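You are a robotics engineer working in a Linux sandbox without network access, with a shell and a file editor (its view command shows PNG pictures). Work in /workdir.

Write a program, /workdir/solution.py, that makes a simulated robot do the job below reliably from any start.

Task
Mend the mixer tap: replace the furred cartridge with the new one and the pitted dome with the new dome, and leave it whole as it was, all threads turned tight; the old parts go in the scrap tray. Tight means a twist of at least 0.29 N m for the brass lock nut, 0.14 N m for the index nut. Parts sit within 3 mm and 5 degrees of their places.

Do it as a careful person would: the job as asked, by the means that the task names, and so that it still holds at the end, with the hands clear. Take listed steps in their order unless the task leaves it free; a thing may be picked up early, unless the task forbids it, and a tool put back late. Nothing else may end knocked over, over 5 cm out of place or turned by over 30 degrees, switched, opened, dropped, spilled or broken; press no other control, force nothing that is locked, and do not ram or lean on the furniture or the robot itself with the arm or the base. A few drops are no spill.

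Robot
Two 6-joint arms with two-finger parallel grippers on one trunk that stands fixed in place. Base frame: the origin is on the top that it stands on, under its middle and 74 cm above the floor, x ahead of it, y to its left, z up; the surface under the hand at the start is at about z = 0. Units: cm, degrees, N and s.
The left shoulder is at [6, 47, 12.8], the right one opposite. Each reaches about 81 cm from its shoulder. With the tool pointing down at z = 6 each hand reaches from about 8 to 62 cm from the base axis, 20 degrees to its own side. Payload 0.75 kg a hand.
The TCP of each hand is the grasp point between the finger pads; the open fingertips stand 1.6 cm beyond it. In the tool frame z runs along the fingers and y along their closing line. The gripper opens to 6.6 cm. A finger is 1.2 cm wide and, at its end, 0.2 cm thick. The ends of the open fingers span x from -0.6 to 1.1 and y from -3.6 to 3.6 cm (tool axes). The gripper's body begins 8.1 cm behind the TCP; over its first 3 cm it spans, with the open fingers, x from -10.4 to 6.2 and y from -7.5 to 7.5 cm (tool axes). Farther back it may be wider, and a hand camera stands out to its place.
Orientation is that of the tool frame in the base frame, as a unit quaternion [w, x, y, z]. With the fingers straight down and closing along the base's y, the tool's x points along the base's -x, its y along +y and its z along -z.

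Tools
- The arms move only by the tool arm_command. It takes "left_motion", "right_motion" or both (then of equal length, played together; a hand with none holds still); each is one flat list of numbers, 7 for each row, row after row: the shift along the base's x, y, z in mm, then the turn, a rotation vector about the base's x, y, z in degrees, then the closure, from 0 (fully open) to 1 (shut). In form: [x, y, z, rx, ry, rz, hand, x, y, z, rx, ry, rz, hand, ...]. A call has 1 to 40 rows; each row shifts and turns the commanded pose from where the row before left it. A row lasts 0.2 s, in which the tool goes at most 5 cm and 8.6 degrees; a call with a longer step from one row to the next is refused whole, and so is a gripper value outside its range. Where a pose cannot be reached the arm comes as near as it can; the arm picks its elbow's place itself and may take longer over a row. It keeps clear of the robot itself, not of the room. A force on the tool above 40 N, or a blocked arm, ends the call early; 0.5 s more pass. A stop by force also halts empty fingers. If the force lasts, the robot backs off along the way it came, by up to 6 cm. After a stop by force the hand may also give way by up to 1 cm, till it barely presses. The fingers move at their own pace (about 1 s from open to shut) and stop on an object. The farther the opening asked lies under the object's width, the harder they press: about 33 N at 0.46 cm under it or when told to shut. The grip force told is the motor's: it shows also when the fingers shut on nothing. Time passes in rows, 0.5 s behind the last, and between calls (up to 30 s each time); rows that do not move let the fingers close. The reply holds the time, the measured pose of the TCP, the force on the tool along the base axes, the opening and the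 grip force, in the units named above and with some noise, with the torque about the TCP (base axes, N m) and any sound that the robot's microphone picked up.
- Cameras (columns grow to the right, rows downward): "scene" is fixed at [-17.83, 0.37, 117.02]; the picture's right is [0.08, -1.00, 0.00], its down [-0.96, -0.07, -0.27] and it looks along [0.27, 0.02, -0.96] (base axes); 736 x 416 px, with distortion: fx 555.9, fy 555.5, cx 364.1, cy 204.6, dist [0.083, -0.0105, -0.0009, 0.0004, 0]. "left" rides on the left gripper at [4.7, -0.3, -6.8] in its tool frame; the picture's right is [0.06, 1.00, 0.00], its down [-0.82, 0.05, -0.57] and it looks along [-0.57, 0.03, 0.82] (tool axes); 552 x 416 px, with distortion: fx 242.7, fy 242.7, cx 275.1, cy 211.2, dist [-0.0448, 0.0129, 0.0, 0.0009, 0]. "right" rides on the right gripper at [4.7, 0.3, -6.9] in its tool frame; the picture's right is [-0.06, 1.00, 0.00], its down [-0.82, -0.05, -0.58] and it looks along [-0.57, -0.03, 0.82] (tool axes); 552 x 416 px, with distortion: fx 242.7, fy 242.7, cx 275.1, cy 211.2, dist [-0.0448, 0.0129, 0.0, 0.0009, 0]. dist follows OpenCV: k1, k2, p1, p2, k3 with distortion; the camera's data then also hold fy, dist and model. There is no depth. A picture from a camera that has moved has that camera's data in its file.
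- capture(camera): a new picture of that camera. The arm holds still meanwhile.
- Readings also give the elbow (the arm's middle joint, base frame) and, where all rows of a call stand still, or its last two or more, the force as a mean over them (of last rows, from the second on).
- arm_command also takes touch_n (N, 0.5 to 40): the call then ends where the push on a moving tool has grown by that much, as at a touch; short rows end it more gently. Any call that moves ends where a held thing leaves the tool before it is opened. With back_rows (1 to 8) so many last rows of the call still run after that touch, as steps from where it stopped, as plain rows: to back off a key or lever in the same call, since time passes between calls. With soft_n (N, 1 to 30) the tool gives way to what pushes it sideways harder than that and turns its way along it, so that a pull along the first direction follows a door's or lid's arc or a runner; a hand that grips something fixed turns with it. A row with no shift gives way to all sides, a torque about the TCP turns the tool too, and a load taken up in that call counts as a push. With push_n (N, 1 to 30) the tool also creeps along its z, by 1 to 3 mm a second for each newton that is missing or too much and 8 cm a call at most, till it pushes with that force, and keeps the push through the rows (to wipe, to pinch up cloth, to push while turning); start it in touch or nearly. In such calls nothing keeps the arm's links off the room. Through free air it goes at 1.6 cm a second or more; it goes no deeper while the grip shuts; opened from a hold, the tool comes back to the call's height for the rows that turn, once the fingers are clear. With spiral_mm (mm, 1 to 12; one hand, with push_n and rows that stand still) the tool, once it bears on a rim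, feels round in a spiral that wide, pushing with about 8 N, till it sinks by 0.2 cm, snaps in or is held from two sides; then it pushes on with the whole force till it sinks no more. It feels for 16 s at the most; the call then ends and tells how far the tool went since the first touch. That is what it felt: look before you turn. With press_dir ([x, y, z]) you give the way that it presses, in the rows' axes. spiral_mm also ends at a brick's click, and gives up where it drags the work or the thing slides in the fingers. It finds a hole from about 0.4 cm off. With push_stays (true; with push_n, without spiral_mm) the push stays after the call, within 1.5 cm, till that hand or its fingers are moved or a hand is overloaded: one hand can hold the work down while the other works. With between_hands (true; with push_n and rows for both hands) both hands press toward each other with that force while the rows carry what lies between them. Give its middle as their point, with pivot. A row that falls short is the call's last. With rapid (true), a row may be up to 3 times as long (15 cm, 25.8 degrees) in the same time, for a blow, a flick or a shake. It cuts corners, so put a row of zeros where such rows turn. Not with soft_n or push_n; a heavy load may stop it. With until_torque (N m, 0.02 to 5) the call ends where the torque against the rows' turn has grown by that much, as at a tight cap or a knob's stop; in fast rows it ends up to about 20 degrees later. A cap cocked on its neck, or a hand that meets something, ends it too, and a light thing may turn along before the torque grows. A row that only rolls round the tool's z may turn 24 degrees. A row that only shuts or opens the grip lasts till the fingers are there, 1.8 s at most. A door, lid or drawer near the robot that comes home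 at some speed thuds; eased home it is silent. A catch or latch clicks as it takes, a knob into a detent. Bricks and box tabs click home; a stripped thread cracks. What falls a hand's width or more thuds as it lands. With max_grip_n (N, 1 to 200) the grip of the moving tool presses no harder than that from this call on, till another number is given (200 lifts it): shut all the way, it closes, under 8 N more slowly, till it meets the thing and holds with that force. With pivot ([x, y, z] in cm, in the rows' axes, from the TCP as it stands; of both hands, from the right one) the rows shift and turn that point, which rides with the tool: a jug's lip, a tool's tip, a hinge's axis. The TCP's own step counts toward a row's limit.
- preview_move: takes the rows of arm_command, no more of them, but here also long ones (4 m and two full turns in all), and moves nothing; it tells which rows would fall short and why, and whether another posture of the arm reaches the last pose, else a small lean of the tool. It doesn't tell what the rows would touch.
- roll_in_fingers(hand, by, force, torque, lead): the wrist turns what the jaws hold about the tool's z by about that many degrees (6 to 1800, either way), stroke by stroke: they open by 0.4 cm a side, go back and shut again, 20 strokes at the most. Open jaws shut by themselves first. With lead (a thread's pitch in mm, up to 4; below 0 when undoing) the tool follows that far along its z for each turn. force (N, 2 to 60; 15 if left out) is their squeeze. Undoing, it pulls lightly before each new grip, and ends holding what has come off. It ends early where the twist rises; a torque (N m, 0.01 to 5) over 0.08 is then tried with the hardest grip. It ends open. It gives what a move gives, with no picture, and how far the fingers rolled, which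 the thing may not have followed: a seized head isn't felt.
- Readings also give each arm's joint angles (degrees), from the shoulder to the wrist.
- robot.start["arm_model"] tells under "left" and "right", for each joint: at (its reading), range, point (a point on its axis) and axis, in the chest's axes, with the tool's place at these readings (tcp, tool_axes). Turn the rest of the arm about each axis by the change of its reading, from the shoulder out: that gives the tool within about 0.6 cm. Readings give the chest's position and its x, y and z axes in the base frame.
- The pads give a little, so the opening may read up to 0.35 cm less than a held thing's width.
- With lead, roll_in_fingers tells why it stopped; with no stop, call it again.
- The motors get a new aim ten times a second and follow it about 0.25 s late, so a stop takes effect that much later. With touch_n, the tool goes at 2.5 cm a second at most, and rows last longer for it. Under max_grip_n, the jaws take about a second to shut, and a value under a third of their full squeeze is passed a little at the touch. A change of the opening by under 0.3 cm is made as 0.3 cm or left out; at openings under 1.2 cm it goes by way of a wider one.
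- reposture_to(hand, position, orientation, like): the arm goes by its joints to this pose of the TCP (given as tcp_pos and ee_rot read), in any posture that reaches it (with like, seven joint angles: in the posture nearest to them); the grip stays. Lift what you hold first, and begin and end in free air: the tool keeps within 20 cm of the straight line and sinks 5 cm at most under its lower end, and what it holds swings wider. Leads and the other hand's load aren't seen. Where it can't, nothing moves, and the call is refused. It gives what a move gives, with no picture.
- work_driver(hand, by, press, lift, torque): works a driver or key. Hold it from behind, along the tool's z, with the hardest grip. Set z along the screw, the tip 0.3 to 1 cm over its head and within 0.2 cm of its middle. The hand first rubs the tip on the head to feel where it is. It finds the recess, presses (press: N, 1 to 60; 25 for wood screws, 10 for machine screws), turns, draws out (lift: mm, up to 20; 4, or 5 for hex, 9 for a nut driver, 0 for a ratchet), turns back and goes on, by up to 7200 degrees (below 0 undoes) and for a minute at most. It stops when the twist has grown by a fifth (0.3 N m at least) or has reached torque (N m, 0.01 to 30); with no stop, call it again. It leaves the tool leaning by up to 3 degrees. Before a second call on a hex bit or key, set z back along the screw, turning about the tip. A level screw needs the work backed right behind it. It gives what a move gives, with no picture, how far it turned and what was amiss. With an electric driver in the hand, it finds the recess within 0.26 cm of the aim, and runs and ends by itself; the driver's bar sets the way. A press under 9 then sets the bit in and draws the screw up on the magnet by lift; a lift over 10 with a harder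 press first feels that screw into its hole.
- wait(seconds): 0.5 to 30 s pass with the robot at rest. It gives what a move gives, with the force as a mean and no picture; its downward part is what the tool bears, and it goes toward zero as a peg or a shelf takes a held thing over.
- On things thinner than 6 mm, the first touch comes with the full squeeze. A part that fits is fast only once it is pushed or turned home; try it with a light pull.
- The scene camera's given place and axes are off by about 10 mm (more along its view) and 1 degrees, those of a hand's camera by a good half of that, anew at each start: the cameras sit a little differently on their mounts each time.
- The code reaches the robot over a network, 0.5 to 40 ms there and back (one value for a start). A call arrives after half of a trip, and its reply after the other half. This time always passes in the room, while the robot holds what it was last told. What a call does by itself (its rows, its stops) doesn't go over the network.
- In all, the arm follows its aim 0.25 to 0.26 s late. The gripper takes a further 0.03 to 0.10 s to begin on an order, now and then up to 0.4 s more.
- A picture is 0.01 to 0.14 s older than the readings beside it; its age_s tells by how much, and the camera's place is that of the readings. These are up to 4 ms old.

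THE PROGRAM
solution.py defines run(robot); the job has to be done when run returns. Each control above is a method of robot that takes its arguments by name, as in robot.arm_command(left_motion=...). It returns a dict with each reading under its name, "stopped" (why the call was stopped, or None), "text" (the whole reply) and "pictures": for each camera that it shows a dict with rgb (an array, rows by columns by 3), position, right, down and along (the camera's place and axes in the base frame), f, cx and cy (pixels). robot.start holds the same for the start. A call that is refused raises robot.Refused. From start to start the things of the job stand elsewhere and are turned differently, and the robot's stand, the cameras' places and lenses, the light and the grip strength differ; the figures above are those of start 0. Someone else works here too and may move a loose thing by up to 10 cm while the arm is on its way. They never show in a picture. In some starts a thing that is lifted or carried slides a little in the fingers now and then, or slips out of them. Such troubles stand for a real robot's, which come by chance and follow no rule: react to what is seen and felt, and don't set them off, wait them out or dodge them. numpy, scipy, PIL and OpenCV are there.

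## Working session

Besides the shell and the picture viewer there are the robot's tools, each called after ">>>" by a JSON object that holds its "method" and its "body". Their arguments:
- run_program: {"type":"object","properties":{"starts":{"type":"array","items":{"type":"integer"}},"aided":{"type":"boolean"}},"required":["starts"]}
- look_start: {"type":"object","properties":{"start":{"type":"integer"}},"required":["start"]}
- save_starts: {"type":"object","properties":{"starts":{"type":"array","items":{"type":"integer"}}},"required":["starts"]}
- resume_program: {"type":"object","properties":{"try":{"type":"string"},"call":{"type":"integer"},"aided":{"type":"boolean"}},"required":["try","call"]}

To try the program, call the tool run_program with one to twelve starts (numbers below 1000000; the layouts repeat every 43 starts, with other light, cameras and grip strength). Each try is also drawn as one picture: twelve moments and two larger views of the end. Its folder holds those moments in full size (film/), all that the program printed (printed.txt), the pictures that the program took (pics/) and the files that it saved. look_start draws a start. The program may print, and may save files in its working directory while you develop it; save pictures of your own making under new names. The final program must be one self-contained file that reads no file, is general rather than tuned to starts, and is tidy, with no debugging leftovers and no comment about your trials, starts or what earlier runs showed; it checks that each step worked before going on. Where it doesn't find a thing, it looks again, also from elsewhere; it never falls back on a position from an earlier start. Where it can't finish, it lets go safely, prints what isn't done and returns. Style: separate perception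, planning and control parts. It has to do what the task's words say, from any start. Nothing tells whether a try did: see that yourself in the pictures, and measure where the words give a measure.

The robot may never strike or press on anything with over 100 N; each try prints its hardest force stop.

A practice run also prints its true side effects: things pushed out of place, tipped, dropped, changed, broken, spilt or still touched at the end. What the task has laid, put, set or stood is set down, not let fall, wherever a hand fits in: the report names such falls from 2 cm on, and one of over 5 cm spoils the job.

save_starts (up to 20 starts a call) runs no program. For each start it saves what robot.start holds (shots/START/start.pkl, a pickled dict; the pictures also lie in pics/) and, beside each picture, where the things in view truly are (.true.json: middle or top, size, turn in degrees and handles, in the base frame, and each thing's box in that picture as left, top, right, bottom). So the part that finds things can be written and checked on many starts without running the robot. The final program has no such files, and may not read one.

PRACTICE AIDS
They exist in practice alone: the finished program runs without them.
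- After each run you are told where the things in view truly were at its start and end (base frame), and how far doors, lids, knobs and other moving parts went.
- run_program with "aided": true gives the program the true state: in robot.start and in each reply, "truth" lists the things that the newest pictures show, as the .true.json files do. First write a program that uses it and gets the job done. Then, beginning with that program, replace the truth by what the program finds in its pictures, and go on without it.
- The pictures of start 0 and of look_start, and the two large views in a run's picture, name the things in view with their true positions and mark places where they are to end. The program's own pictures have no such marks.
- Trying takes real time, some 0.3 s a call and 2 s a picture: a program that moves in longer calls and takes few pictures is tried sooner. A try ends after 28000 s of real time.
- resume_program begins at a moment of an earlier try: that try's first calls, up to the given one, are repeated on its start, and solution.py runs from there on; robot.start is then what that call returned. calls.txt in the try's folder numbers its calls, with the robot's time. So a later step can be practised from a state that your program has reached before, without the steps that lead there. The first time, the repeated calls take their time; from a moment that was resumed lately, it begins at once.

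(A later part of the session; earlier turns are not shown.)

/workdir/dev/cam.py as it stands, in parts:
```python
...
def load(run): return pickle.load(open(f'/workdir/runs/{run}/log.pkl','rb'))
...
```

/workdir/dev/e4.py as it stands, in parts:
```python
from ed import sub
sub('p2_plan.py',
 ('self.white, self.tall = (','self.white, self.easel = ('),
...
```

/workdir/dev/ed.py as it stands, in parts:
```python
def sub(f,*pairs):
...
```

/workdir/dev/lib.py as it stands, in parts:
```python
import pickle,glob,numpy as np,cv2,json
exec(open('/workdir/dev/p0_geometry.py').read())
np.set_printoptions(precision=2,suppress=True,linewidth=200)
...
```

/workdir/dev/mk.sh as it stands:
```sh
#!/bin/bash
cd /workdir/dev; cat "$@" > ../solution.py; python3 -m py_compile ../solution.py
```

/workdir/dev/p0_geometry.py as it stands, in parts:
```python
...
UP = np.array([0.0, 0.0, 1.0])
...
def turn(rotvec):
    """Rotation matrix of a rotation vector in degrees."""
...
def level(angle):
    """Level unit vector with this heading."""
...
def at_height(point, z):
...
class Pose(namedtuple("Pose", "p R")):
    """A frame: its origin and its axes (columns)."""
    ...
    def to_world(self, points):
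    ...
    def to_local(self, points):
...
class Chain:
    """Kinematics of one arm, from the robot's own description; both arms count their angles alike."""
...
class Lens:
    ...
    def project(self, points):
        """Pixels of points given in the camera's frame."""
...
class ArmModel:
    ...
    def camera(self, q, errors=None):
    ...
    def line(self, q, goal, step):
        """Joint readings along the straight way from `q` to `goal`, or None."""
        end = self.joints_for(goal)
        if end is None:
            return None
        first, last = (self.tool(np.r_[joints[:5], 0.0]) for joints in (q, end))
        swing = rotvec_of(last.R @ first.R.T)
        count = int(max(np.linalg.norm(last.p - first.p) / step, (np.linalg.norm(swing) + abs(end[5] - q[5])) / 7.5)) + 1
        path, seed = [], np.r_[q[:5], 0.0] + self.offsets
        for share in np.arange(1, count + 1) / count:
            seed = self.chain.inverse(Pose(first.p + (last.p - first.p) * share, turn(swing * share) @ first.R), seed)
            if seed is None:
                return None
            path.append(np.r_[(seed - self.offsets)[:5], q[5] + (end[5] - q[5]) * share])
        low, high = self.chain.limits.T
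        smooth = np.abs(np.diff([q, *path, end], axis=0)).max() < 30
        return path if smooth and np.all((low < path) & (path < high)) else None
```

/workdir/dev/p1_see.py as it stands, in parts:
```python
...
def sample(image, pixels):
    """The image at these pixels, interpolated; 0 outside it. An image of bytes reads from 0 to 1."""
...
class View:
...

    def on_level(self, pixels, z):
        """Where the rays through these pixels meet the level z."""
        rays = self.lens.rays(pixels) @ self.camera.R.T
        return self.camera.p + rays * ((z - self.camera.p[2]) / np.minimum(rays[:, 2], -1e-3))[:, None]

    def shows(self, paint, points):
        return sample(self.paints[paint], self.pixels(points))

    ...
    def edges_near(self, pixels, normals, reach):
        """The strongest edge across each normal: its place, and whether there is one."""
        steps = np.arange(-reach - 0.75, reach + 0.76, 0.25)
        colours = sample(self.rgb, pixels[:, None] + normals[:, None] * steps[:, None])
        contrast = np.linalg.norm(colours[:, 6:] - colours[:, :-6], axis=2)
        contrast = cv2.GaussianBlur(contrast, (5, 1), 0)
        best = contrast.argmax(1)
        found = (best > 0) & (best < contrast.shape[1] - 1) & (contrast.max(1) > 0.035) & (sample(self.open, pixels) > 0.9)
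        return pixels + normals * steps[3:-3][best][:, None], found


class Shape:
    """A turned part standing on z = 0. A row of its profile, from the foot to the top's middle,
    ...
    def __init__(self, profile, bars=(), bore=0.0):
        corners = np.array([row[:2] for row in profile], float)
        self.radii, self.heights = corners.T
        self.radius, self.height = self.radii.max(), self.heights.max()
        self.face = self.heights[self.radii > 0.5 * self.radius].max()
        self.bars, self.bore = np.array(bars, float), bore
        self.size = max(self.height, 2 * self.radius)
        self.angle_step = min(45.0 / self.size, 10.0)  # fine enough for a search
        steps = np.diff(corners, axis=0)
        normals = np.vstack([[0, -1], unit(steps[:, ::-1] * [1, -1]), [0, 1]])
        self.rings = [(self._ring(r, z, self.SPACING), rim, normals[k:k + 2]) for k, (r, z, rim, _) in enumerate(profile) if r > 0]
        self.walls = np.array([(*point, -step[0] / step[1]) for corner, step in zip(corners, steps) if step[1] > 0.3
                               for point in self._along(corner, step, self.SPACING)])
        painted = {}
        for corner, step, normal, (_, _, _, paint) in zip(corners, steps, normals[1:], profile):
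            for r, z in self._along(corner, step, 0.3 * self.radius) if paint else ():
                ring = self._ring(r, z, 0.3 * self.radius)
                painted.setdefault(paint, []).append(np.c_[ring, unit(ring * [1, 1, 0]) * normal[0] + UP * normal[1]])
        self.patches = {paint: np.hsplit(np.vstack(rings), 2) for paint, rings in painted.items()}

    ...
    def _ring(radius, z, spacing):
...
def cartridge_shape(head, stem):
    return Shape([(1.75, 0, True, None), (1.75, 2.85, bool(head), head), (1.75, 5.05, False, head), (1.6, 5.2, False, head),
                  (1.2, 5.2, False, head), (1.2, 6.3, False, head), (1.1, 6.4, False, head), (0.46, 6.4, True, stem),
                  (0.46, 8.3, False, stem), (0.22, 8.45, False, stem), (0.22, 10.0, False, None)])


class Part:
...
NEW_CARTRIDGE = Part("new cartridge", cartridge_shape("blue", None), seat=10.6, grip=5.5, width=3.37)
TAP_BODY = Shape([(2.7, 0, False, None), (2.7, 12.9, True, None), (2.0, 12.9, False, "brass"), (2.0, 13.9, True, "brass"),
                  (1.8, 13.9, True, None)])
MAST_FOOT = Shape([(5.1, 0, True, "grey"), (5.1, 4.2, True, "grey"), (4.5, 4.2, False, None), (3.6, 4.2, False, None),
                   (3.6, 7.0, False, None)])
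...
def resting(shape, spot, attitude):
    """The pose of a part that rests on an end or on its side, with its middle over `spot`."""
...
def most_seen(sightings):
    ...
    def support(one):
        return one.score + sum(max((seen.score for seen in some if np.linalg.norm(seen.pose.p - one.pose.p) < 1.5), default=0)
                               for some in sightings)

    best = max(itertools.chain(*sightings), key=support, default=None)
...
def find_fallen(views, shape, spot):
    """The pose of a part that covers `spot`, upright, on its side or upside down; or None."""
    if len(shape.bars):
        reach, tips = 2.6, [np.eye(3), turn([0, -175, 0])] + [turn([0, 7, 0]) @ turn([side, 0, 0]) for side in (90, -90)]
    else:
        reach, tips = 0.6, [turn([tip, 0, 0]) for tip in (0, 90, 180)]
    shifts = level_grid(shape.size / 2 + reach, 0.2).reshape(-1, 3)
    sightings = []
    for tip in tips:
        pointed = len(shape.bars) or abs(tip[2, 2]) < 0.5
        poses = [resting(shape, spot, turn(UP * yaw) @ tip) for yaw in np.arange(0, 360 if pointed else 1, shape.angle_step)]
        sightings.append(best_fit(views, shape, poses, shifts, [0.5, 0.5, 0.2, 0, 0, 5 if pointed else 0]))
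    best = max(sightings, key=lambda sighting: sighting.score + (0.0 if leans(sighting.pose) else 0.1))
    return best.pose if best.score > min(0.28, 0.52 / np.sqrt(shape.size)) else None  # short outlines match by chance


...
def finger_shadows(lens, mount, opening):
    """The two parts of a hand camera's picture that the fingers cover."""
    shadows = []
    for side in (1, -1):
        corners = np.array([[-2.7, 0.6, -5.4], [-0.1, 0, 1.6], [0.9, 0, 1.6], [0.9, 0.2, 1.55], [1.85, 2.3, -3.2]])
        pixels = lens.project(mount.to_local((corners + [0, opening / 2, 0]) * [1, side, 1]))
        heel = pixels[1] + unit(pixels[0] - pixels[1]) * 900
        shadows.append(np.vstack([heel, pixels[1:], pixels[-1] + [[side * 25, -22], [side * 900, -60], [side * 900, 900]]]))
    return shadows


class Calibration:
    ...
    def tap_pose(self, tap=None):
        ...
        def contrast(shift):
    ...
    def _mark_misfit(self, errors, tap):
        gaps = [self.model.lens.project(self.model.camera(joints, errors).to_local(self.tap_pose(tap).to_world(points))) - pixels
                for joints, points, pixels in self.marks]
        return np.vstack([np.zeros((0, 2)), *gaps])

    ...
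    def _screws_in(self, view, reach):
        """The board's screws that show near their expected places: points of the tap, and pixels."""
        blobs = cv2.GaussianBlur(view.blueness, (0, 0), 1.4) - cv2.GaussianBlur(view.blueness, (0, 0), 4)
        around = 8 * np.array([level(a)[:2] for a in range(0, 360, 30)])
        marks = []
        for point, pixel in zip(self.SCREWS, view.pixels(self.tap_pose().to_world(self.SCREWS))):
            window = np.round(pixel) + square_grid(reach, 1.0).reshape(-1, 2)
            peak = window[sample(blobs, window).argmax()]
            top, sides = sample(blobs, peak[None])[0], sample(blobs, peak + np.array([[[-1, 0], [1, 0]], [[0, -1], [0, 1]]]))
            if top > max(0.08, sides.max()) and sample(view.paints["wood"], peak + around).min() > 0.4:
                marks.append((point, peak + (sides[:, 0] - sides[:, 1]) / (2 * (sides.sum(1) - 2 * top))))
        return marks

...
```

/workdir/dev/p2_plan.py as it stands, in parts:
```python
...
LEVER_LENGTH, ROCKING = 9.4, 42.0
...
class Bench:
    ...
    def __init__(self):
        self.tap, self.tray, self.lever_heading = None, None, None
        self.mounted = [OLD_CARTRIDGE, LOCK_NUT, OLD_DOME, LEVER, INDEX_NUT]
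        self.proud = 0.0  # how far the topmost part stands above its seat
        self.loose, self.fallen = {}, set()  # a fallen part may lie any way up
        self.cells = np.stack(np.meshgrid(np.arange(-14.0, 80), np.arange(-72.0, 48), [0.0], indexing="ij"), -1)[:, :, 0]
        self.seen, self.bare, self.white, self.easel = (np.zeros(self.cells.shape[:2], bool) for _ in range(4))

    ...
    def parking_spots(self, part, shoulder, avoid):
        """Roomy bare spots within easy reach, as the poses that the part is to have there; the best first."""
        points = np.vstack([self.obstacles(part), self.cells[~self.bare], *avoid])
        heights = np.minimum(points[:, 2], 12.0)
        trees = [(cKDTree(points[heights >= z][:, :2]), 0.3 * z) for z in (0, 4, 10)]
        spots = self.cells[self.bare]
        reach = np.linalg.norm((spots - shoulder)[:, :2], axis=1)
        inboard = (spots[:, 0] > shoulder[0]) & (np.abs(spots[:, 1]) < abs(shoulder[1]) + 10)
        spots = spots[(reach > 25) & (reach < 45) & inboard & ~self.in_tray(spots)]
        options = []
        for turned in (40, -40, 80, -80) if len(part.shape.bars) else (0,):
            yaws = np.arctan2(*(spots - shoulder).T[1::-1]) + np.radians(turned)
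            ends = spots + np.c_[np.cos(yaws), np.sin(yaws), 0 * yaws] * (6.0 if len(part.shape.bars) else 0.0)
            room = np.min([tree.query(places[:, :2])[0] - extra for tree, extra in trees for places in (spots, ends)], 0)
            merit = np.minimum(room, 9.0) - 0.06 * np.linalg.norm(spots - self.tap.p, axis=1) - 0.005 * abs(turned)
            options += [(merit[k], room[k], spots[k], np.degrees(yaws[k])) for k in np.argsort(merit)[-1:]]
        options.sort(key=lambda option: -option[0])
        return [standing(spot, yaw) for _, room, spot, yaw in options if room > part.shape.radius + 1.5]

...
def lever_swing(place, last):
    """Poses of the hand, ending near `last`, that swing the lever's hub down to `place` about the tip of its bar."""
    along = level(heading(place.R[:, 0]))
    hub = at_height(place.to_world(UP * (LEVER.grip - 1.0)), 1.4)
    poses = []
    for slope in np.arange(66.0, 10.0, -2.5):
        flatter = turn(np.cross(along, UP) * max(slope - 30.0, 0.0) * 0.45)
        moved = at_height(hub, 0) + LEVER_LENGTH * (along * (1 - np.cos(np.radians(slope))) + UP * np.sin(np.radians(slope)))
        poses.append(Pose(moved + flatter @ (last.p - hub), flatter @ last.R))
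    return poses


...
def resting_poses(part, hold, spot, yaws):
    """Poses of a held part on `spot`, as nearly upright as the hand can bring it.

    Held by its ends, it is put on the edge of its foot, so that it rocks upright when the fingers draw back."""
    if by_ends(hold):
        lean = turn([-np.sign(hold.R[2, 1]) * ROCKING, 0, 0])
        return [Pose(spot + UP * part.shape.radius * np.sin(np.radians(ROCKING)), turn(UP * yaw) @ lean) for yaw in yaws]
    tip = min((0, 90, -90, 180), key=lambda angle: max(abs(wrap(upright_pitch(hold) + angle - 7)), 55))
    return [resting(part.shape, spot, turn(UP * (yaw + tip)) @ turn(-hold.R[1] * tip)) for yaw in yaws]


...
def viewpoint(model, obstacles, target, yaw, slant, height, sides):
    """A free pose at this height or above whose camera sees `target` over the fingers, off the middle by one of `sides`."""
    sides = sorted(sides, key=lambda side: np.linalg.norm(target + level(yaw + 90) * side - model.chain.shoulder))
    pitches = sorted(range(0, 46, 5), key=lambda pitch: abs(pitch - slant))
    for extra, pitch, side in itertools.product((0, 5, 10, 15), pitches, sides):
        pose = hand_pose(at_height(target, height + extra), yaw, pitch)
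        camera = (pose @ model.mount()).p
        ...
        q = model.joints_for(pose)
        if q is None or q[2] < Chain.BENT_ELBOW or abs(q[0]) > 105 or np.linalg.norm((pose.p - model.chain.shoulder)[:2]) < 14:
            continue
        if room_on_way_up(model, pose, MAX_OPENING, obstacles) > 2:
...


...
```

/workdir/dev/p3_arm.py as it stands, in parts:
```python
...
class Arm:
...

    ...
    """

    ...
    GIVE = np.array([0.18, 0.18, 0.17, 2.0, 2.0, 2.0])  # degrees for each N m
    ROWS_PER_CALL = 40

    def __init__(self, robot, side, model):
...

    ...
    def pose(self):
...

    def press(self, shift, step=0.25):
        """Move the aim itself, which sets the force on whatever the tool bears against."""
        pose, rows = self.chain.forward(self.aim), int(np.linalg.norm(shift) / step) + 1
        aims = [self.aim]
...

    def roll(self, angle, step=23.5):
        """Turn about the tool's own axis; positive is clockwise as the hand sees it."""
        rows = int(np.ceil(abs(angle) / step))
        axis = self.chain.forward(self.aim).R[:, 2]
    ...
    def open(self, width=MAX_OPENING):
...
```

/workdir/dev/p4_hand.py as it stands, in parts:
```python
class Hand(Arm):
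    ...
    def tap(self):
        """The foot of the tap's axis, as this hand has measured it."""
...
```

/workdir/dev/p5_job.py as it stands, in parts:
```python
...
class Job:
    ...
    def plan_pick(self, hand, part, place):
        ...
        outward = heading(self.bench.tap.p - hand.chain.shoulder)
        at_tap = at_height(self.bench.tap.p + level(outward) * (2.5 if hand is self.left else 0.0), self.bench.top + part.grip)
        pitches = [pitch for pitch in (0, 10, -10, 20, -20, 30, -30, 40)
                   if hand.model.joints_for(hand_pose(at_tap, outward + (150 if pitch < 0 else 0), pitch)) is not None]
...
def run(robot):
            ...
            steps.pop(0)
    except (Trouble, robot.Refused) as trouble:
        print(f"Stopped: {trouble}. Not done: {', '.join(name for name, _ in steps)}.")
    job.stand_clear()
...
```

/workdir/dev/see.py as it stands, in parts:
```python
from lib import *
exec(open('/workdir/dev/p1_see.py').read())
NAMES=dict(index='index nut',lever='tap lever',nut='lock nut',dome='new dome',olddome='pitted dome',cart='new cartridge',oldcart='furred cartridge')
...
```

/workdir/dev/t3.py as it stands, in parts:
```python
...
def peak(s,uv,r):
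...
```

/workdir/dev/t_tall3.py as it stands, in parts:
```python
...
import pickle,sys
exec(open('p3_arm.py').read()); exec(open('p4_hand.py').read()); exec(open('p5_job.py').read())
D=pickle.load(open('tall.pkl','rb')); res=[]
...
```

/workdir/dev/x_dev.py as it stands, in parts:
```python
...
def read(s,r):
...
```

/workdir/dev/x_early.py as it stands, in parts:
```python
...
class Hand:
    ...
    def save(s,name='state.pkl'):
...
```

```bash
cd /workdir && rm -rf dev_bak50 && mkdir dev_bak50 && cp dev/p[0-5]*.py dev/x_dev.py dev_bak50/ && cd dev && cat ed.py && cat > e51.py <<'EOF'
from ed import sub
sub('p0_geometry.py',
("""        count = int(max(np.linalg.norm(last.p - first.p) / step, (np.linalg.norm(swing) + abs(end[5] - q[5])) / 7.5)) + 1
""",
"""        turning = np.linalg.norm(swing) + abs(end[5] - q[5])
        count = int(max(np.linalg.norm(last.p - first.p) / step, turning / 7.5)) + 1
"""))
sub('p1_see.py',
("""        found = (best > 0) & (best < contrast.shape[1] - 1) & (contrast.max(1) > 0.035) & (sample(self.open, pixels) > 0.9)
""",
"""        peaked = (best > 0) & (best < contrast.shape[1] - 1)
        found = peaked & (contrast.max(1) > 0.035) & (sample(self.open, pixels) > 0.9)
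"""),
("""        self.rings = [(self._ring(r, z, self.SPACING), rim, normals[k:k + 2]) for k, (r, z, rim, _) in enumerate(profile) if r > 0]
""",
"""        self.rings = [(self._ring(r, z, self.SPACING), rim, normals[k:k + 2])
                      for k, (r, z, rim, _) in enumerate(profile) if r > 0]
"""),
("""    return Shape([(1.75, 0, True, None), (1.75, 2.85, bool(head), head), (1.75, 5.05, False, head), (1.6, 5.2, False, head),
                  (1.2, 5.2, False, head), (1.2, 6.3, False, head), (1.1, 6.4, False, head), (0.46, 6.4, True, stem),
                  (0.46, 8.3, False, stem), (0.22, 8.45, False, stem), (0.22, 10.0, False, None)])
""",
"""    return Shape([(1.75, 0, True, None), (1.75, 2.85, bool(head), head), (1.75, 5.05, False, head),
                  (1.6, 5.2, False, head), (1.2, 5.2, False, head), (1.2, 6.3, False, head), (1.1, 6.4, False, head),
                  (0.46, 6.4, True, stem), (0.46, 8.3, False, stem), (0.22, 8.45, False, stem),
                  (0.22, 10.0, False, None)])
"""),
("""TAP_BODY = Shape([(2.7, 0, False, None), (2.7, 12.9, True, None), (2.0, 12.9, False, "brass"), (2.0, 13.9, True, "brass"),
                  (1.8, 13.9, True, None)])
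""",
"""TAP_BODY = Shape([(2.7, 0, False, None), (2.7, 12.9, True, None), (2.0, 12.9, False, "brass"),
                  (2.0, 13.9, True, "brass"), (1.8, 13.9, True, None)])
"""),
("""        return one.score + sum(max((seen.score for seen in some if np.linalg.norm(seen.pose.p - one.pose.p) < 1.5), default=0)
                               for some in sightings)
""",
"""        agreeing = [[seen.score for seen in some if np.linalg.norm(seen.pose.p - one.pose.p) < 1.5]
                    for some in sightings]
        return one.score + sum(max(scores, default=0) for scores in agreeing)
"""),
("""        poses = [resting(shape, spot, turn(UP * yaw) @ tip) for yaw in np.arange(0, 360 if pointed else 1, shape.angle_step)]
""",
"""        yaws = np.arange(0, 360 if pointed else 1, shape.angle_step)
        poses = [resting(shape, spot, turn(UP * yaw) @ tip) for yaw in yaws]
"""),
("""        reach, tips = 2.6, [np.eye(3), turn([0, -175, 0])] + [turn([0, 7, 0]) @ turn([side, 0, 0]) for side in (90, -90)]
""",
"""        on_sides = [turn([0, 7, 0]) @ turn([side, 0, 0]) for side in (90, -90)]
        reach, tips = 2.6, [np.eye(3), turn([0, -175, 0]), *on_sides]
"""),
("""        shadows.append(np.vstack([heel, pixels[1:], pixels[-1] + [[side * 25, -22], [side * 900, -60], [side * 900, 900]]]))
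""",
"""        outer = pixels[-1] + [[side * 25, -22], [side * 900, -60], [side * 900, 900]]
        shadows.append(np.vstack([heel, pixels[1:], outer]))
"""),
("""        gaps = [self.model.lens.project(self.model.camera(joints, errors).to_local(self.tap_pose(tap).to_world(points))) - pixels
                for joints, points, pixels in self.marks]
""",
"""        model, pose = self.model, self.tap_pose(tap)
        gaps = [model.lens.project(model.camera(joints, errors).to_local(pose.to_world(points))) - pixels
                for joints, points, pixels in self.marks]
"""),
("""            top, sides = sample(blobs, peak[None])[0], sample(blobs, peak + np.array([[[-1, 0], [1, 0]], [[0, -1], [0, 1]]]))
""",
"""            top = sample(blobs, peak[None])[0]
            sides = sample(blobs, peak + np.array([[[-1, 0], [1, 0]], [[0, -1], [0, 1]]]))
"""))
sub('p2_plan.py',
("""        self.cells = np.stack(np.meshgrid(np.arange(-14.0, 80), np.arange(-72.0, 48), [0.0], indexing="ij"), -1)[:, :, 0]
""",
"""        xs, ys = np.meshgrid(np.arange(-14.0, 80), np.arange(-72.0, 48), indexing="ij")
        self.cells = np.stack([xs, ys, np.zeros_like(xs)], -1)
"""),
("""            room = np.min([tree.query(places[:, :2])[0] - extra for tree, extra in trees for places in (spots, ends)], 0)
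""",
"""            room = np.min([tree.query(some[:, :2])[0] - extra for tree, extra in trees for some in (spots, ends)], 0)
"""),
("""        moved = at_height(hub, 0) + LEVER_LENGTH * (along * (1 - np.cos(np.radians(slope))) + UP * np.sin(np.radians(slope)))
""",
"""        angle = np.radians(slope)
        moved = at_height(hub, 0) + LEVER_LENGTH * (along * (1 - np.cos(angle)) + UP * np.sin(angle))
"""),
("""        return [Pose(spot + UP * part.shape.radius * np.sin(np.radians(ROCKING)), turn(UP * yaw) @ lean) for yaw in yaws]
""",
"""        foot = spot + UP * part.shape.radius * np.sin(np.radians(ROCKING))
        return [Pose(foot, turn(UP * yaw) @ lean) for yaw in yaws]
"""),
('''    """A free pose at this height or above whose camera sees `target` over the fingers, off the middle by one of `sides`."""
''',
'''    """A free pose, this high or higher, whose camera sees `target` over the fingers, off centre by one of `sides`."""
'''),
("""        if q is None or q[2] < Chain.BENT_ELBOW or abs(q[0]) > 105 or np.linalg.norm((pose.p - model.chain.shoulder)[:2]) < 14:
""",
"""        cramped = np.linalg.norm((pose.p - model.chain.shoulder)[:2]) < 14
        if q is None or q[2] < Chain.BENT_ELBOW or abs(q[0]) > 105 or cramped:
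"""))
sub('p3_arm.py',
("    def press(self, shift, step=0.25):", "    def press(self, shift):"),
("int(np.linalg.norm(shift) / step) + 1", "int(np.linalg.norm(shift) / 0.25) + 1"),
("    def roll(self, angle, step=23.5):", "    def roll(self, angle):"),
("rows = int(np.ceil(abs(angle) / step))", "rows = int(np.ceil(abs(angle) / self.ROLL_PER_ROW))"),
("    ROWS_PER_CALL = 40\n", "    ROWS_PER_CALL, ROLL_PER_ROW = 40, 23.5\n"))
sub('p5_job.py',
("""        at_tap = at_height(self.bench.tap.p + level(outward) * (2.5 if hand is self.left else 0.0), self.bench.top + part.grip)
""",
"""        margin = level(outward) * (2.5 if hand is self.left else 0.0)
        at_tap = at_height(self.bench.tap.p + margin, self.bench.top + part.grip)
"""))
EOF
python3 e51.py && awk 'length>120{print FILENAME": "FNR": "length}' p[0-5]*.py; ./mk.sh p0_geometry.py p1_see.py p2_plan.py p3_arm.py p4_hand.py p5_job.py; python3 -m pyflakes ../solution.py; python3 - <<'EOF'
import ast,re,collections
src=open('/workdir/solution.py').read()
t=ast.parse(src)
names=collections.Counter(re.findall(r'[A-Za-z_]\w*',src))
for n in ast.walk(t):
    if isinstance(n,(ast.FunctionDef,ast.ClassDef)) and names[n.name]<2: print('unused def',n.name)
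    if isinstance(n,ast.FunctionDef):
        used={x.id for x in ast.walk(n) if isinstance(x,ast.Name) and isinstance(x.ctx,ast.Load)}
        for a in n.args.args:
            if a.arg not in used and a.arg!='self': print('unused arg',n.name,a.arg)
        for x in ast.walk(n):
            if isinstance(x,ast.Name) and isinstance(x.ctx,ast.Store) and x.id not in used and x.id!='_': print('unused var',n.name,x.id)
    if isinstance(n,ast.Name) and isinstance(n.ctx,ast.Store) and names[n.id]<2: print('unused name',n.id)
    if isinstance(n,ast.Attribute) and isinstance(n.ctx,ast.Store) and names[n.attr]<2: print('unused attr',n.attr)
EOF
grep -n -i -E 'truth|start [0-9]|trial|debug|open\(' ../solution.py | head -20; grep -n 'roll(\|press(' x_dev.py
```

```text
def sub(f,*pairs):
    s=open(f).read()
    for a,b in pairs:
        if isinstance(a,tuple):
            i=s.index(a[0]); j=s.index(a[1],i) if a[1] else len(s); s=s[:i]+b+s[j:]
        else:
            assert a in s,(f,a); s=s.replace(a,b)
    open(f,'w').write(s)
unused def __matmul__
unused def on_level
1519:    def open(self, width=MAX_OPENING):
1615:        self.open()
1704:        self.open(part.opening)
1721:        self.open(part.opening)
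1777:        self.open(min(width, MAX_OPENING))
1925:        self.open(part.opening)
1936:        self.open(PUSHES[part].opening)
66:def roll(s,a,**k):
67:    r=_roll(s,a,**k)
python3.13: No module named pyflakes
```

```bash
cd /workdir/dev && grep -n on_level x_dev.py; cat > e52.py <<'EOF'
from ed import sub
sub('p1_see.py', (("    def on_level(self, pixels, z):", "    def shows(self, paint, points):"), ""))
sub('p5_job.py', ("    except (Trouble, robot.Refused) as trouble:\n        print(f\"Stopped:", "    except Exception as trouble:  # whatever it is, the hand must still let go safely\n        print(f\"Stopped:"))
EOF
python3 e52.py && ./mk.sh p0_geometry.py p1_see.py p2_plan.py p3_arm.py p4_hand.py p5_job.py && wc ../solution.py && tail -16 ../solution.py && cp ../solution.py ../solution_v1.py; df -h /workdir | tail -1; du -sh /workdir/runs
```

```text
  2365  13345 114738 ../solution.py
            except Trouble as trouble:
                print(f"In bringing the hand clear: {trouble}.")


def run(robot):
    job = Job(robot)
    steps = job.steps()
    try:
        while steps:
            steps[0][1]()
            steps.pop(0)
    except Exception as trouble:  # whatever it is, the hand must still let go safely
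        print(f"Stopped: {trouble}. Not done: {', '.join(name for name, _ in steps)}.")
    job.stand_clear()
    if not steps:
        print("The tap is mended.")
/dev/vda        252G  3.1G   79G   4% /
1.4G	/workdir/runs
```

>>> {"method": "run_program", "body": {"starts": [215,216,217,218,219,220,221,222,223,224,225,226], "aided": false}}

```text
start 215: the program ran to its end; ended at 1166 s after 1102 calls; force stops 0; side effects: none; picture: runs/051_start215/film.png
truly, at the start (base frame, cm): new cartridge middle [7.4, -9.0, 5.0], turned -125.0 degrees; new dome middle [33.2, -14.1, 2.2], turned -94.0 degrees; tap lever middle [17.3, -2.0, 19.0], turned -150.0 degrees; index nut middle [19.0, -5.0, 20.5], turned -150.0 degrees; pitted dome middle [19.0, -5.0, 15.1], turned -150.0 degrees; mixer scrap top [26.5, -38.0, 0.4], turned -91.0 degrees; tap leaflet middle [41.9, 30.2, 13.3], turned -86.0 degrees; scrap tray middle [26.5, -38.0, 1.3], turned -91.0 degrees; easing oil cap middle [61.0, -63.0, 15.2], turned -103.0 degrees; tap grease lid middle [59.0, -50.0, 4.2], turned -86.0 degrees; tap grease tub middle [59.0, -50.0, 2.4], turned -86.0 degrees
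truly, at the end (base frame, cm): new dome middle [19.0, -5.0, 15.1], turned -94.0 degrees; tap lever middle [17.3, -2.0, 19.0], turned -150.0 degrees; index nut middle [19.0, -5.0, 20.5], turned -63.0 degrees; furred cartridge middle [23.2, -34.7, 5.4], turned 179.0 degrees; pitted dome middle [28.5, -40.1, 2.6], turned 89.0 degrees; mixer scrap top [26.5, -38.0, 0.4], turned -91.0 degrees; tap leaflet middle [41.9, 30.2, 13.3], turned -86.0 degrees; scrap tray middle [26.5, -38.0, 1.3], turned -91.0 degrees; easing oil cap middle [61.0, -63.0, 15.2], turned -103.0 degrees; tap grease lid middle [59.0, -50.0, 4.2], turned -86.0 degrees; tap grease tub middle [59.0, -50.0, 2.4], turned -86.0 degrees
The lock nut is tightened to about 0.54 N m.
The index nut is tightened to about 0.23 N m.
The tap is mended.

start 216: the program ran to its end; ended at 1430 s after 1220 calls; force stops 0; side effects: none; picture: runs/051_start216/film.png
truly, at the start (base frame, cm): new cartridge middle [30.6, 12.4, 5.0], turned 169.0 degrees; new dome middle [37.1, -9.5, 2.2], turned -167.0 degrees; tap lever middle [22.3, 3.0, 19.0], turned -150.0 degrees; index nut middle [24.0, 0.0, 20.5], turned -150.0 degrees; pitted dome middle [24.0, 0.0, 15.1], turned -150.0 degrees; mixer scrap top [25.5, -28.1, 0.4], turned -77.0 degrees; tap leaflet middle [40.4, 41.1, 13.3], turned -85.0 degrees; scrap tray middle [25.5, -28.1, 1.3], turned -77.0 degrees; large float middle [5.0, -24.0, 1.3], turned -79.0 degrees
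truly, at the end (base frame, cm): new cartridge middle [24.0, 0.0, 15.6], turned 169.0 degrees; new dome middle [24.0, 0.1, 15.1], turned -167.0 degrees; brass lock nut middle [24.0, 0.0, 14.7], turned -175.0 degrees; tap lever middle [22.3, 3.0, 19.0], turned -150.0 degrees; index nut middle [24.0, 0.0, 20.5], turned -61.0 degrees; furred cartridge middle [27.8, -24.4, 5.4], turned -165.0 degrees; pitted dome middle [24.0, -30.7, 2.6], turned -180.0 degrees; mixer scrap top [25.5, -28.1, 0.4], turned -77.0 degrees; tap leaflet middle [40.4, 41.1, 13.3], turned -85.0 degrees; scrap tray middle [25.5, -28.1, 1.3], turned -77.0 degrees; easing oil cap middle [66.0, -58.0, 15.2], turned -103.0 degrees
The lock nut is tightened to about 0.47 N m.
The index nut is tightened to about 0.23 N m.
The tap is mended.

start 217: the program ran to its end; ended at 1305 s after 1117 calls; force stops 0; side effects: none; picture: runs/051_start217/film.png
truly, at the start (base frame, cm): new cartridge middle [11.9, 0.1, 5.0], turned -48.0 degrees; new dome middle [20.5, -13.2, 2.2], turned -108.0 degrees; tap lever middle [22.3, 3.0, 19.0], turned -150.0 degrees; index nut middle [24.0, 0.0, 20.5], turned -150.0 degrees; pitted dome middle [24.0, 0.0, 15.1], turned -150.0 degrees; mixer scrap top [32.3, -31.6, 0.4], turned -84.0 degrees; tap leaflet middle [42.8, 39.8, 13.3], turned -92.0 degrees; scrap tray middle [32.3, -31.6, 1.3], turned -84.0 degrees; large float middle [5.0, -24.0, 1.3], turned -79.0 degrees
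truly, at the end (base frame, cm): new dome middle [24.0, 0.1, 15.1], turned 61.0 degrees; tap lever middle [22.3, 3.0, 19.0], turned -150.0 degrees; index nut middle [24.0, 0.0, 20.5], turned -66.0 degrees; furred cartridge middle [28.9, -28.6, 5.4], turned -166.0 degrees; pitted dome middle [34.7, -33.3, 2.6], turned -165.0 degrees; mixer scrap top [32.3, -31.6, 0.4], turned -84.0 degrees; tap leaflet middle [42.8, 39.8, 13.3], turned -92.0 degrees; scrap tray middle [32.3, -31.6, 1.3], turned -84.0 degrees; easing oil cap middle [66.0, -58.0, 15.2], turned -103.0 degrees
The lock nut is tightened to about 0.63 N m.
The index nut is tightened to about 0.33 N m.
The tap is mended.

start 218: the program ran to its end; ended at 1186 s after 1120 calls; force stops 0; side effects: none; picture: runs/051_start218/film.png
truly, at the start (base frame, cm): new cartridge middle [9.5, -6.8, 5.0], turned 159.0 degrees; new dome middle [29.1, -22.3, 2.2], turned -59.0 degrees; tap lever middle [17.3, -2.0, 19.0], turned -150.0 degrees; index nut middle [19.0, -5.0, 20.5], turned -150.0 degrees; pitted dome middle [19.0, -5.0, 15.1], turned -150.0 degrees; mixer scrap top [26.9, -38.0, 0.4], turned -81.0 degrees; scrap tray middle [26.9, -38.0, 1.3], turned -81.0 degrees; tap leaflet middle [45.7, 16.8, 13.3], turned -91.0 degrees; large float middle [0.0, -29.0, 1.3], turned -79.0 degrees
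truly, at the end (base frame, cm): new dome middle [19.0, -5.0, 15.1], turned -29.0 degrees; tap lever middle [17.3, -2.0, 19.0], turned -151.0 degrees; index nut middle [19.0, -5.0, 20.5], turned -77.0 degrees; furred cartridge middle [23.3, -35.3, 5.4], turned 151.0 degrees; pitted dome middle [29.3, -39.7, 2.6], turned 106.0 degrees; mixer scrap top [26.9, -38.0, 0.4], turned -81.0 degrees; scrap tray middle [26.9, -38.0, 1.3], turned -81.0 degrees; easing oil cap middle [61.0, -63.0, 15.2], turned -103.0 degrees; tap leaflet middle [45.7, 16.8, 13.3], turned -91.0 degrees; tap grease lid middle [59.0, -50.0, 4.2], turned -86.0 degrees; tap grease tub middle [59.0, -50.0, 2.4], turned -86.0 degrees
The lock nut is tightened to about 0.53 N m.
The index nut is tightened to about 0.26 N m.
The tap is mended.

start 219: the program ran to its end; ended at 1258 s after 1174 calls; force stops 0; side effects: none; picture: runs/051_start219/film.png
truly, at the start (base frame, cm): new cartridge middle [51.4, -23.1, 5.0], turned -119.0 degrees; new dome middle [10.9, -18.7, 2.2], turned -50.0 degrees; tap lever middle [27.3, -2.0, 19.0], turned -150.0 degrees; index nut middle [29.0, -5.0, 20.5], turned -150.0 degrees; pitted dome middle [29.0, -5.0, 15.1], turned -150.0 degrees; mixer scrap top [24.8, -37.7, 0.4], turned -87.0 degrees; tap leaflet middle [41.5, 27.5, 13.3], turned -83.0 degrees; scrap tray middle [24.8, -37.7, 1.3], turned -87.0 degrees; large float middle [10.0, -29.0, 1.3], turned -79.0 degrees
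truly, at the end (base frame, cm): new dome middle [29.0, -5.0, 15.1], turned -50.0 degrees; tap lever middle [27.3, -2.0, 19.0], turned -151.0 degrees; index nut middle [29.0, -5.0, 20.5], turned -86.0 degrees; furred cartridge middle [27.5, -34.5, 5.4], turned -166.0 degrees; pitted dome middle [23.0, -40.0, 2.6], turned -166.0 degrees; mixer scrap top [24.8, -37.7, 0.4], turned -87.0 degrees; tap leaflet middle [41.5, 27.5, 13.3], turned -83.0 degrees; scrap tray middle [24.8, -37.7, 1.3], turned -87.0 degrees; large float middle [10.0, -29.0, 1.3], turned -79.0 degrees
The lock nut is tightened to about 0.61 N m.
The new dome is not where it was; trying again.
The index nut is tightened to about 0.28 N m.
The tap is mended.

start 220: the program ran to its end; ended at 1290 s after 1147 calls; force stops 0; side effects: none; picture: runs/051_start220/film.png
truly, at the start (base frame, cm): new cartridge middle [14.2, -2.5, 5.0], turned -118.0 degrees; new dome middle [39.3, -8.5, 2.2], turned -95.0 degrees; tap lever middle [22.3, 3.0, 19.0], turned -150.0 degrees; index nut middle [24.0, 0.0, 20.5], turned -150.0 degrees; pitted dome middle [24.0, 0.0, 15.1], turned -150.0 degrees; mixer scrap top [20.2, -24.7, 0.4], turned -51.0 degrees; scrap tray middle [20.2, -24.7, 1.3], turned -51.0 degrees; tap leaflet middle [53.5, 33.7, 13.3], turned -99.0 degrees; large float middle [5.0, -24.0, 1.3], turned -79.0 degrees
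truly, at the end (base frame, cm): new dome middle [24.1, 0.0, 15.1], turned -111.0 degrees; tap lever middle [22.2, 2.9, 19.0], turned -149.0 degrees; index nut middle [24.0, 0.0, 20.5], turned -65.0 degrees; furred cartridge middle [20.5, -20.2, 5.4], turned -135.0 degrees; pitted dome middle [19.7, -27.6, 2.6], turned 139.0 degrees; mixer scrap top [20.2, -24.7, 0.4], turned -51.0 degrees; tap leaflet middle [53.5, 33.7, 13.3], turned -99.0 degrees; easing oil cap middle [66.0, -58.0, 15.2], turned -103.0 degrees; scrap tray middle [20.2, -24.7, 1.3], turned -51.0 degrees
The lock nut is tightened to about 0.53 N m.
The index nut is tightened to about 0.28 N m.
The tap is mended.

start 221: the program ran to its end; ended at 1303 s after 1184 calls; force stops 0; side effects: none; picture: runs/051_start221/film.png
truly, at the start (base frame, cm): new cartridge middle [29.4, -24.8, 5.0], turned 125.0 degrees; new dome middle [6.8, -9.8, 2.2], turned -20.0 degrees; tap lever middle [17.3, -2.0, 19.0], turned -150.0 degrees; index nut middle [19.0, -5.0, 20.5], turned -150.0 degrees; pitted dome middle [19.0, -5.0, 15.1], turned -150.0 degrees; mixer scrap top [16.5, -29.1, 0.4], turned -95.0 degrees; tap leaflet middle [46.8, 30.6, 13.3], turned -78.0 degrees; scrap tray middle [16.5, -29.1, 1.3], turned -95.0 degrees; large float middle [0.0, -29.0, 1.3], turned -79.0 degrees
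truly, at the end (base frame, cm): new dome middle [19.0, -5.0, 15.1], turned 85.0 degrees; tap lever middle [17.3, -2.0, 19.0], turned -151.0 degrees; index nut middle [19.0, -5.0, 20.5], turned -79.0 degrees; furred cartridge middle [19.9, -26.4, 5.4], turned 165.0 degrees; pitted dome middle [14.2, -31.0, 2.6], turned -179.0 degrees; mixer scrap top [16.6, -29.1, 0.4], turned -95.0 degrees; tap leaflet middle [46.8, 30.6, 13.3], turned -78.0 degrees; easing oil cap middle [61.0, -63.0, 15.2], turned -103.0 degrees; scrap tray middle [16.6, -29.1, 1.3], turned -95.0 degrees; tap grease lid middle [59.0, -50.0, 4.2], turned -86.0 degrees; tap grease tub middle [59.0, -50.0, 2.4], turned -86.0 degrees
The part left the fingers; trying again.
The part left the fingers; trying again.
The lock nut is tightened to about 0.50 N m.
The index nut is tightened to about 0.27 N m.
The tap is mended.

start 222: the program ran to its end; ended at 1408 s after 1222 calls; force stops 0; side effects: none; picture: runs/051_start222/film.png
truly, at the start (base frame, cm): new cartridge middle [36.4, -11.4, 5.0], turned -41.0 degrees; new dome middle [15.1, -7.0, 2.2], turned 72.0 degrees; tap lever middle [22.3, 3.0, 19.0], turned -150.0 degrees; index nut middle [24.0, 0.0, 20.5], turned -150.0 degrees; pitted dome middle [24.0, 0.0, 15.1], turned -150.0 degrees; mixer scrap top [22.5, -31.9, 0.4], turned -125.0 degrees; scrap tray middle [22.5, -31.9, 1.3], turned -125.0 degrees; large float middle [5.0, -24.0, 1.3], turned -79.0 degrees
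truly, at the end (base frame, cm): new dome middle [24.0, 0.0, 15.1], turned -48.0 degrees; tap lever middle [22.3, 3.0, 19.0], turned -150.0 degrees; index nut middle [24.0, 0.0, 20.5], turned -29.0 degrees; furred cartridge middle [21.7, -27.6, 5.4], turned -166.0 degrees; pitted dome middle [22.8, -34.9, 2.6], turned 151.0 degrees; mixer scrap top [22.5, -31.9, 0.4], turned -125.0 degrees; scrap tray middle [22.5, -31.9, 1.3], turned -125.0 degrees; easing oil cap middle [66.0, -58.0, 15.2], turned -103.0 degrees
The lock nut is tightened to about 0.63 N m.
The part left the fingers; trying again.
The index nut is tightened to about 0.23 N m.
The tap is mended.

start 223: the program ran to its end; ended at 1203 s after 1117 calls; force stops 0; side effects: none; picture: runs/051_start223/film.png
truly, at the start (base frame, cm): new cartridge middle [27.8, -16.5, 5.0], turned 59.0 degrees; new dome middle [16.4, -16.8, 2.2], turned -107.0 degrees; tap lever middle [22.3, -2.0, 19.0], turned -150.0 degrees; index nut middle [24.0, -5.0, 20.5], turned -150.0 degrees; pitted dome middle [24.0, -5.0, 15.1], turned -150.0 degrees; mixer scrap top [32.2, -35.4, 0.4], turned -73.0 degrees; tap leaflet middle [48.2, 34.5, 13.3], turned -86.0 degrees; scrap tray middle [32.2, -35.4, 1.3], turned -73.0 degrees; large float middle [5.0, -29.0, 1.3], turned -79.0 degrees
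truly, at the end (base frame, cm): new dome middle [24.0, -5.1, 15.1], turned 117.0 degrees; tap lever middle [22.2, -2.1, 19.0], turned -149.0 degrees; index nut middle [24.0, -5.0, 20.5], turned -69.0 degrees; furred cartridge middle [34.1, -31.4, 5.4], turned -180.0 degrees; pitted dome middle [31.0, -37.8, 2.6], turned -150.0 degrees; mixer scrap top [32.2, -35.4, 0.4], turned -73.0 degrees; tap leaflet middle [48.2, 34.5, 13.3], turned -86.0 degrees; scrap tray middle [32.2, -35.4, 1.3], turned -73.0 degrees; easing oil cap middle [66.0, -63.0, 15.2], turned -103.0 degrees
The lock nut is tightened to about 0.63 N m.
The index nut is tightened to about 0.35 N m.
The tap is mended.

start 224: the program ran to its end; ended at 1320 s after 1146 calls; force stops 0; side effects: none; picture: runs/051_start224/film.png
truly, at the start (base frame, cm): new cartridge middle [31.4, -18.4, 5.0], turned 125.0 degrees; new dome middle [49.3, -12.5, 2.2], turned -105.0 degrees; tap lever middle [32.3, -2.0, 19.0], turned -150.0 degrees; index nut middle [34.0, -5.0, 20.5], turned -150.0 degrees; pitted dome middle [34.0, -5.0, 15.1], turned -150.0 degrees; mixer scrap top [37.1, -37.9, 0.4], turned -97.0 degrees; scrap tray middle [37.1, -37.9, 1.3], turned -97.0 degrees; large float middle [15.0, -29.0, 1.3], turned -79.0 degrees
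truly, at the end (base frame, cm): new dome middle [34.0, -5.0, 15.1], turned -30.0 degrees; tap lever middle [32.3, -2.0, 19.0], turned -151.0 degrees; index nut middle [34.0, -5.0, 20.5], turned -77.0 degrees; furred cartridge middle [34.4, -34.4, 5.4], turned 150.0 degrees; pitted dome middle [39.0, -40.3, 2.6], turned -165.0 degrees; mixer scrap top [37.2, -37.9, 0.4], turned -97.0 degrees; scrap tray middle [37.2, -37.9, 1.3], turned -97.0 degrees; large float middle [15.0, -29.0, 1.3], turned -79.0 degrees
The lock nut is tightened to about 0.49 N m.
The index nut is tightened to about 0.22 N m.
The tap is mended.

start 225: the program ran to its end; ended at 1300 s after 1168 calls; force stops 0; side effects: none; picture: runs/051_start225/film.png
truly, at the start (base frame, cm): new cartridge middle [8.9, 1.1, 5.0], turned -3.0 degrees; new dome middle [41.7, 0.2, 2.2], turned -53.0 degrees; tap lever middle [22.3, 3.0, 19.0], turned -150.0 degrees; index nut middle [24.0, 0.0, 20.5], turned -150.0 degrees; pitted dome middle [24.0, 0.0, 15.1], turned -150.0 degrees; mixer scrap top [32.0, -29.2, 0.4], turned -96.0 degrees; tap leaflet middle [51.2, 36.6, 13.3], turned -93.0 degrees; scrap tray middle [32.0, -29.2, 1.3], turned -96.0 degrees; large float middle [5.0, -24.0, 1.3], turned -79.0 degrees
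truly, at the end (base frame, cm): new dome middle [24.0, 0.0, 15.1], turned 7.0 degrees; tap lever middle [22.3, 2.9, 19.0], turned -150.0 degrees; index nut middle [24.0, 0.0, 20.5], turned -80.0 degrees; furred cartridge middle [29.4, -25.6, 5.4], turned 180.0 degrees; pitted dome middle [34.0, -31.4, 2.6], turned -180.0 degrees; mixer scrap top [32.0, -29.2, 0.4], turned -96.0 degrees; tap leaflet middle [51.2, 36.6, 13.3], turned -93.0 degrees; scrap tray middle [32.0, -29.2, 1.3], turned -96.0 degrees; easing oil cap middle [66.0, -58.0, 15.2], turned -103.0 degrees
The lock nut is tightened to about 0.59 N m.
The index nut is tightened to about 0.25 N m.
The tap is mended.

start 226: the program ran to its end; ended at 512 s after 345 calls; force stops 0; side effects: mixer top on the floor; picture: runs/051_start226/film.png
truly, at the start (base frame, cm): new cartridge middle [24.5, -13.9, 5.0], turned -88.0 degrees; new dome middle [48.4, -16.6, 2.2], turned 46.0 degrees; tap lever middle [22.3, 3.0, 19.0], turned -150.0 degrees; index nut middle [24.0, 0.0, 20.5], turned -150.0 degrees; pitted dome middle [24.0, 0.0, 15.1], turned -150.0 degrees; mixer scrap top [20.8, -31.0, 0.4], turned -119.0 degrees; scrap tray middle [20.8, -31.0, 1.3], turned -119.0 degrees; tap leaflet middle [54.7, 30.1, 13.3], turned -71.0 degrees; large float middle [5.0, -24.0, 1.3], turned -79.0 degrees
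truly, at the end (base frame, cm): new cartridge middle [30.3, -15.7, 1.8], turned -110.0 degrees; new dome middle [48.4, -16.6, 2.2], turned 46.0 degrees; tap lever middle [22.3, 3.0, 19.0], turned -150.0 degrees; pitted dome middle [24.0, 0.0, 15.1], turned -150.0 degrees; mixer scrap top [20.8, -31.0, 0.4], turned -119.0 degrees; tap leaflet middle [54.7, 30.1, 13.3], turned -71.0 degrees; scrap tray middle [20.8, -31.0, 1.3], turned -119.0 degrees; easing oil cap middle [66.0, -58.0, 15.2], turned -103.0 degrees
The part left the fingers; trying again.
The fingers don't hold the index nut; trying again.
The fingers don't hold the index nut; trying again.
The fingers don't hold the index nut; trying again.
Stopped: the fingers don't hold the index nut. Not done: taking off the index nut, taking off the lever, scrapping the pitted dome, taking off the lock nut, scrapping the furred cartridge, fitting the new cartridge, tightening the lock nut, fitting the new dome, fitting the lever, tightening the index nut, checking the scrap tray.
```

View /workdir/runs/051_start226/film.png

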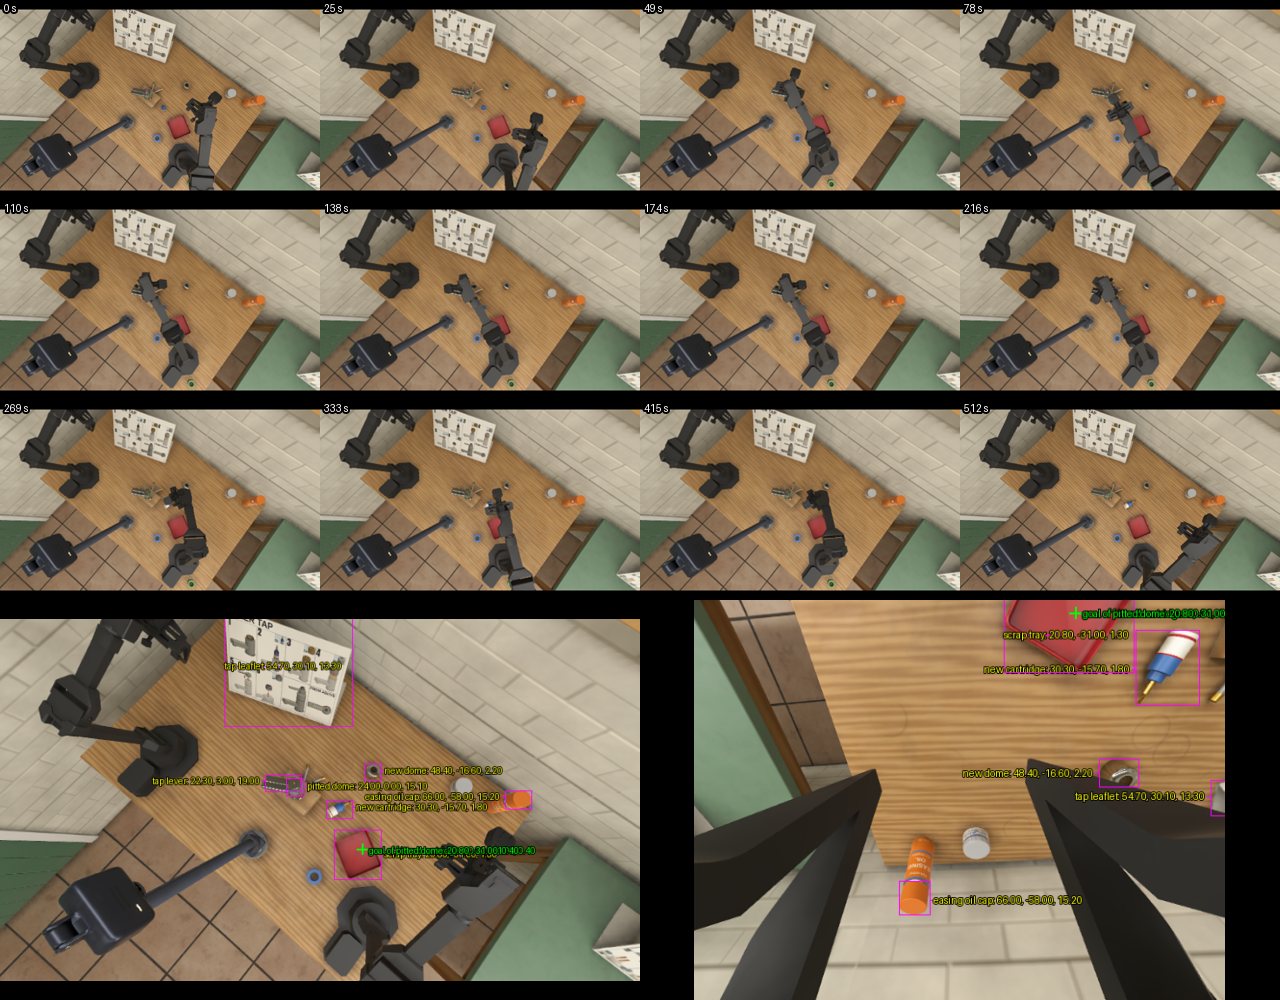

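```bash
cd /workdir/runs/051_start226; ls; ls pics | wc -l; ls pics | grep png | tr '\n' ' '; head -5 calls.txt; grep -n -i -E 'thud|heard|left the|stop' calls.txt | cut -c1-250 | head -20
```

```text
calls.txt
film
film.png
pics
printed.txt
solution.py
98
000_left.png 000_right.png 000_scene.png 005_right.png 009_right.png 012_right.png 016_right.png 019_right.png 023_right.png 026_right.png 030_right.png 033_right.png 037_right.png 042_right.png 047_right.png 050_right.png 055_right.png 060_right.png 064_right.png 067_right.png 071_right.png 074_right.png 079_right.png 087_right.png 199_right.png 209_right.png 212_right.png 216_right.png 220_right.png 226_right.png 232_right.png 257_right.png 260_right.png 263_right.png 268_right.png 273_right.png 279_right.png 298_right.png 302_right.png 305_right.png 309_right.png 315_right.png 320_right.png 343_right.png 347_right.png 350_right.png 354_right.png 360_right.png 365_right.png 1 0.8 s reposture_to
2 1.5 s arm_command
3 3.6 s arm_command
4 4.6 s arm_command
5 4.6 s capture
```

```bash
cd /workdir/runs/051_start226; sed -n 190,212p calls.txt; python3 - <<'EOF'
from PIL import Image
import json
ns=['199','209','212','216','220','226','232','257','268']
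im=Image.new('RGB',(552*3,416*3))
for i,n in enumerate(ns):
    im.paste(Image.open(f'pics/{n}_right.png'),(552*(i%3),416*(i//3)))
    print(n,json.load(open(f'pics/{n}_right.json')).get('position'))
im.save('/workdir/dev/view/b.png')
EOF
```

```text
190 248.0 s capture
191 251.0 s arm_command
192 255.2 s arm_command
193 257.5 s arm_command
194 258.4 s arm_command
195 258.5 s capture
196 260.6 s arm_command
197 265.4 s arm_command
198 268.3 s arm_command
199 269.3 s arm_command
200 269.3 s capture
201 271.2 s arm_command
202 273.9 s arm_command
203 279.4 s arm_command
204 282.8 s arm_command
205 283.7 s arm_command
206 284.7 s arm_command
207 285.6 s arm_command
208 286.5 s arm_command
209 287.6 s arm_command
210 288.5 s arm_command
211 289.5 s arm_command
212 290.4 s arm_command
199 [28.86, 0.71, 30.66]
209 [20.02, -21.93, 30.82]
212 [28.2, -21.1, 30.86]
216 [16.49, -14.61, 30.7]
220 [27.41, -11.76, 13.7]
226 [22.58, -25.66, 16.74]
232 [37.42, -18.85, 12.21]
257 [25.92, -21.17, 30.81]
268 [27.91, -12.43, 13.8]
```

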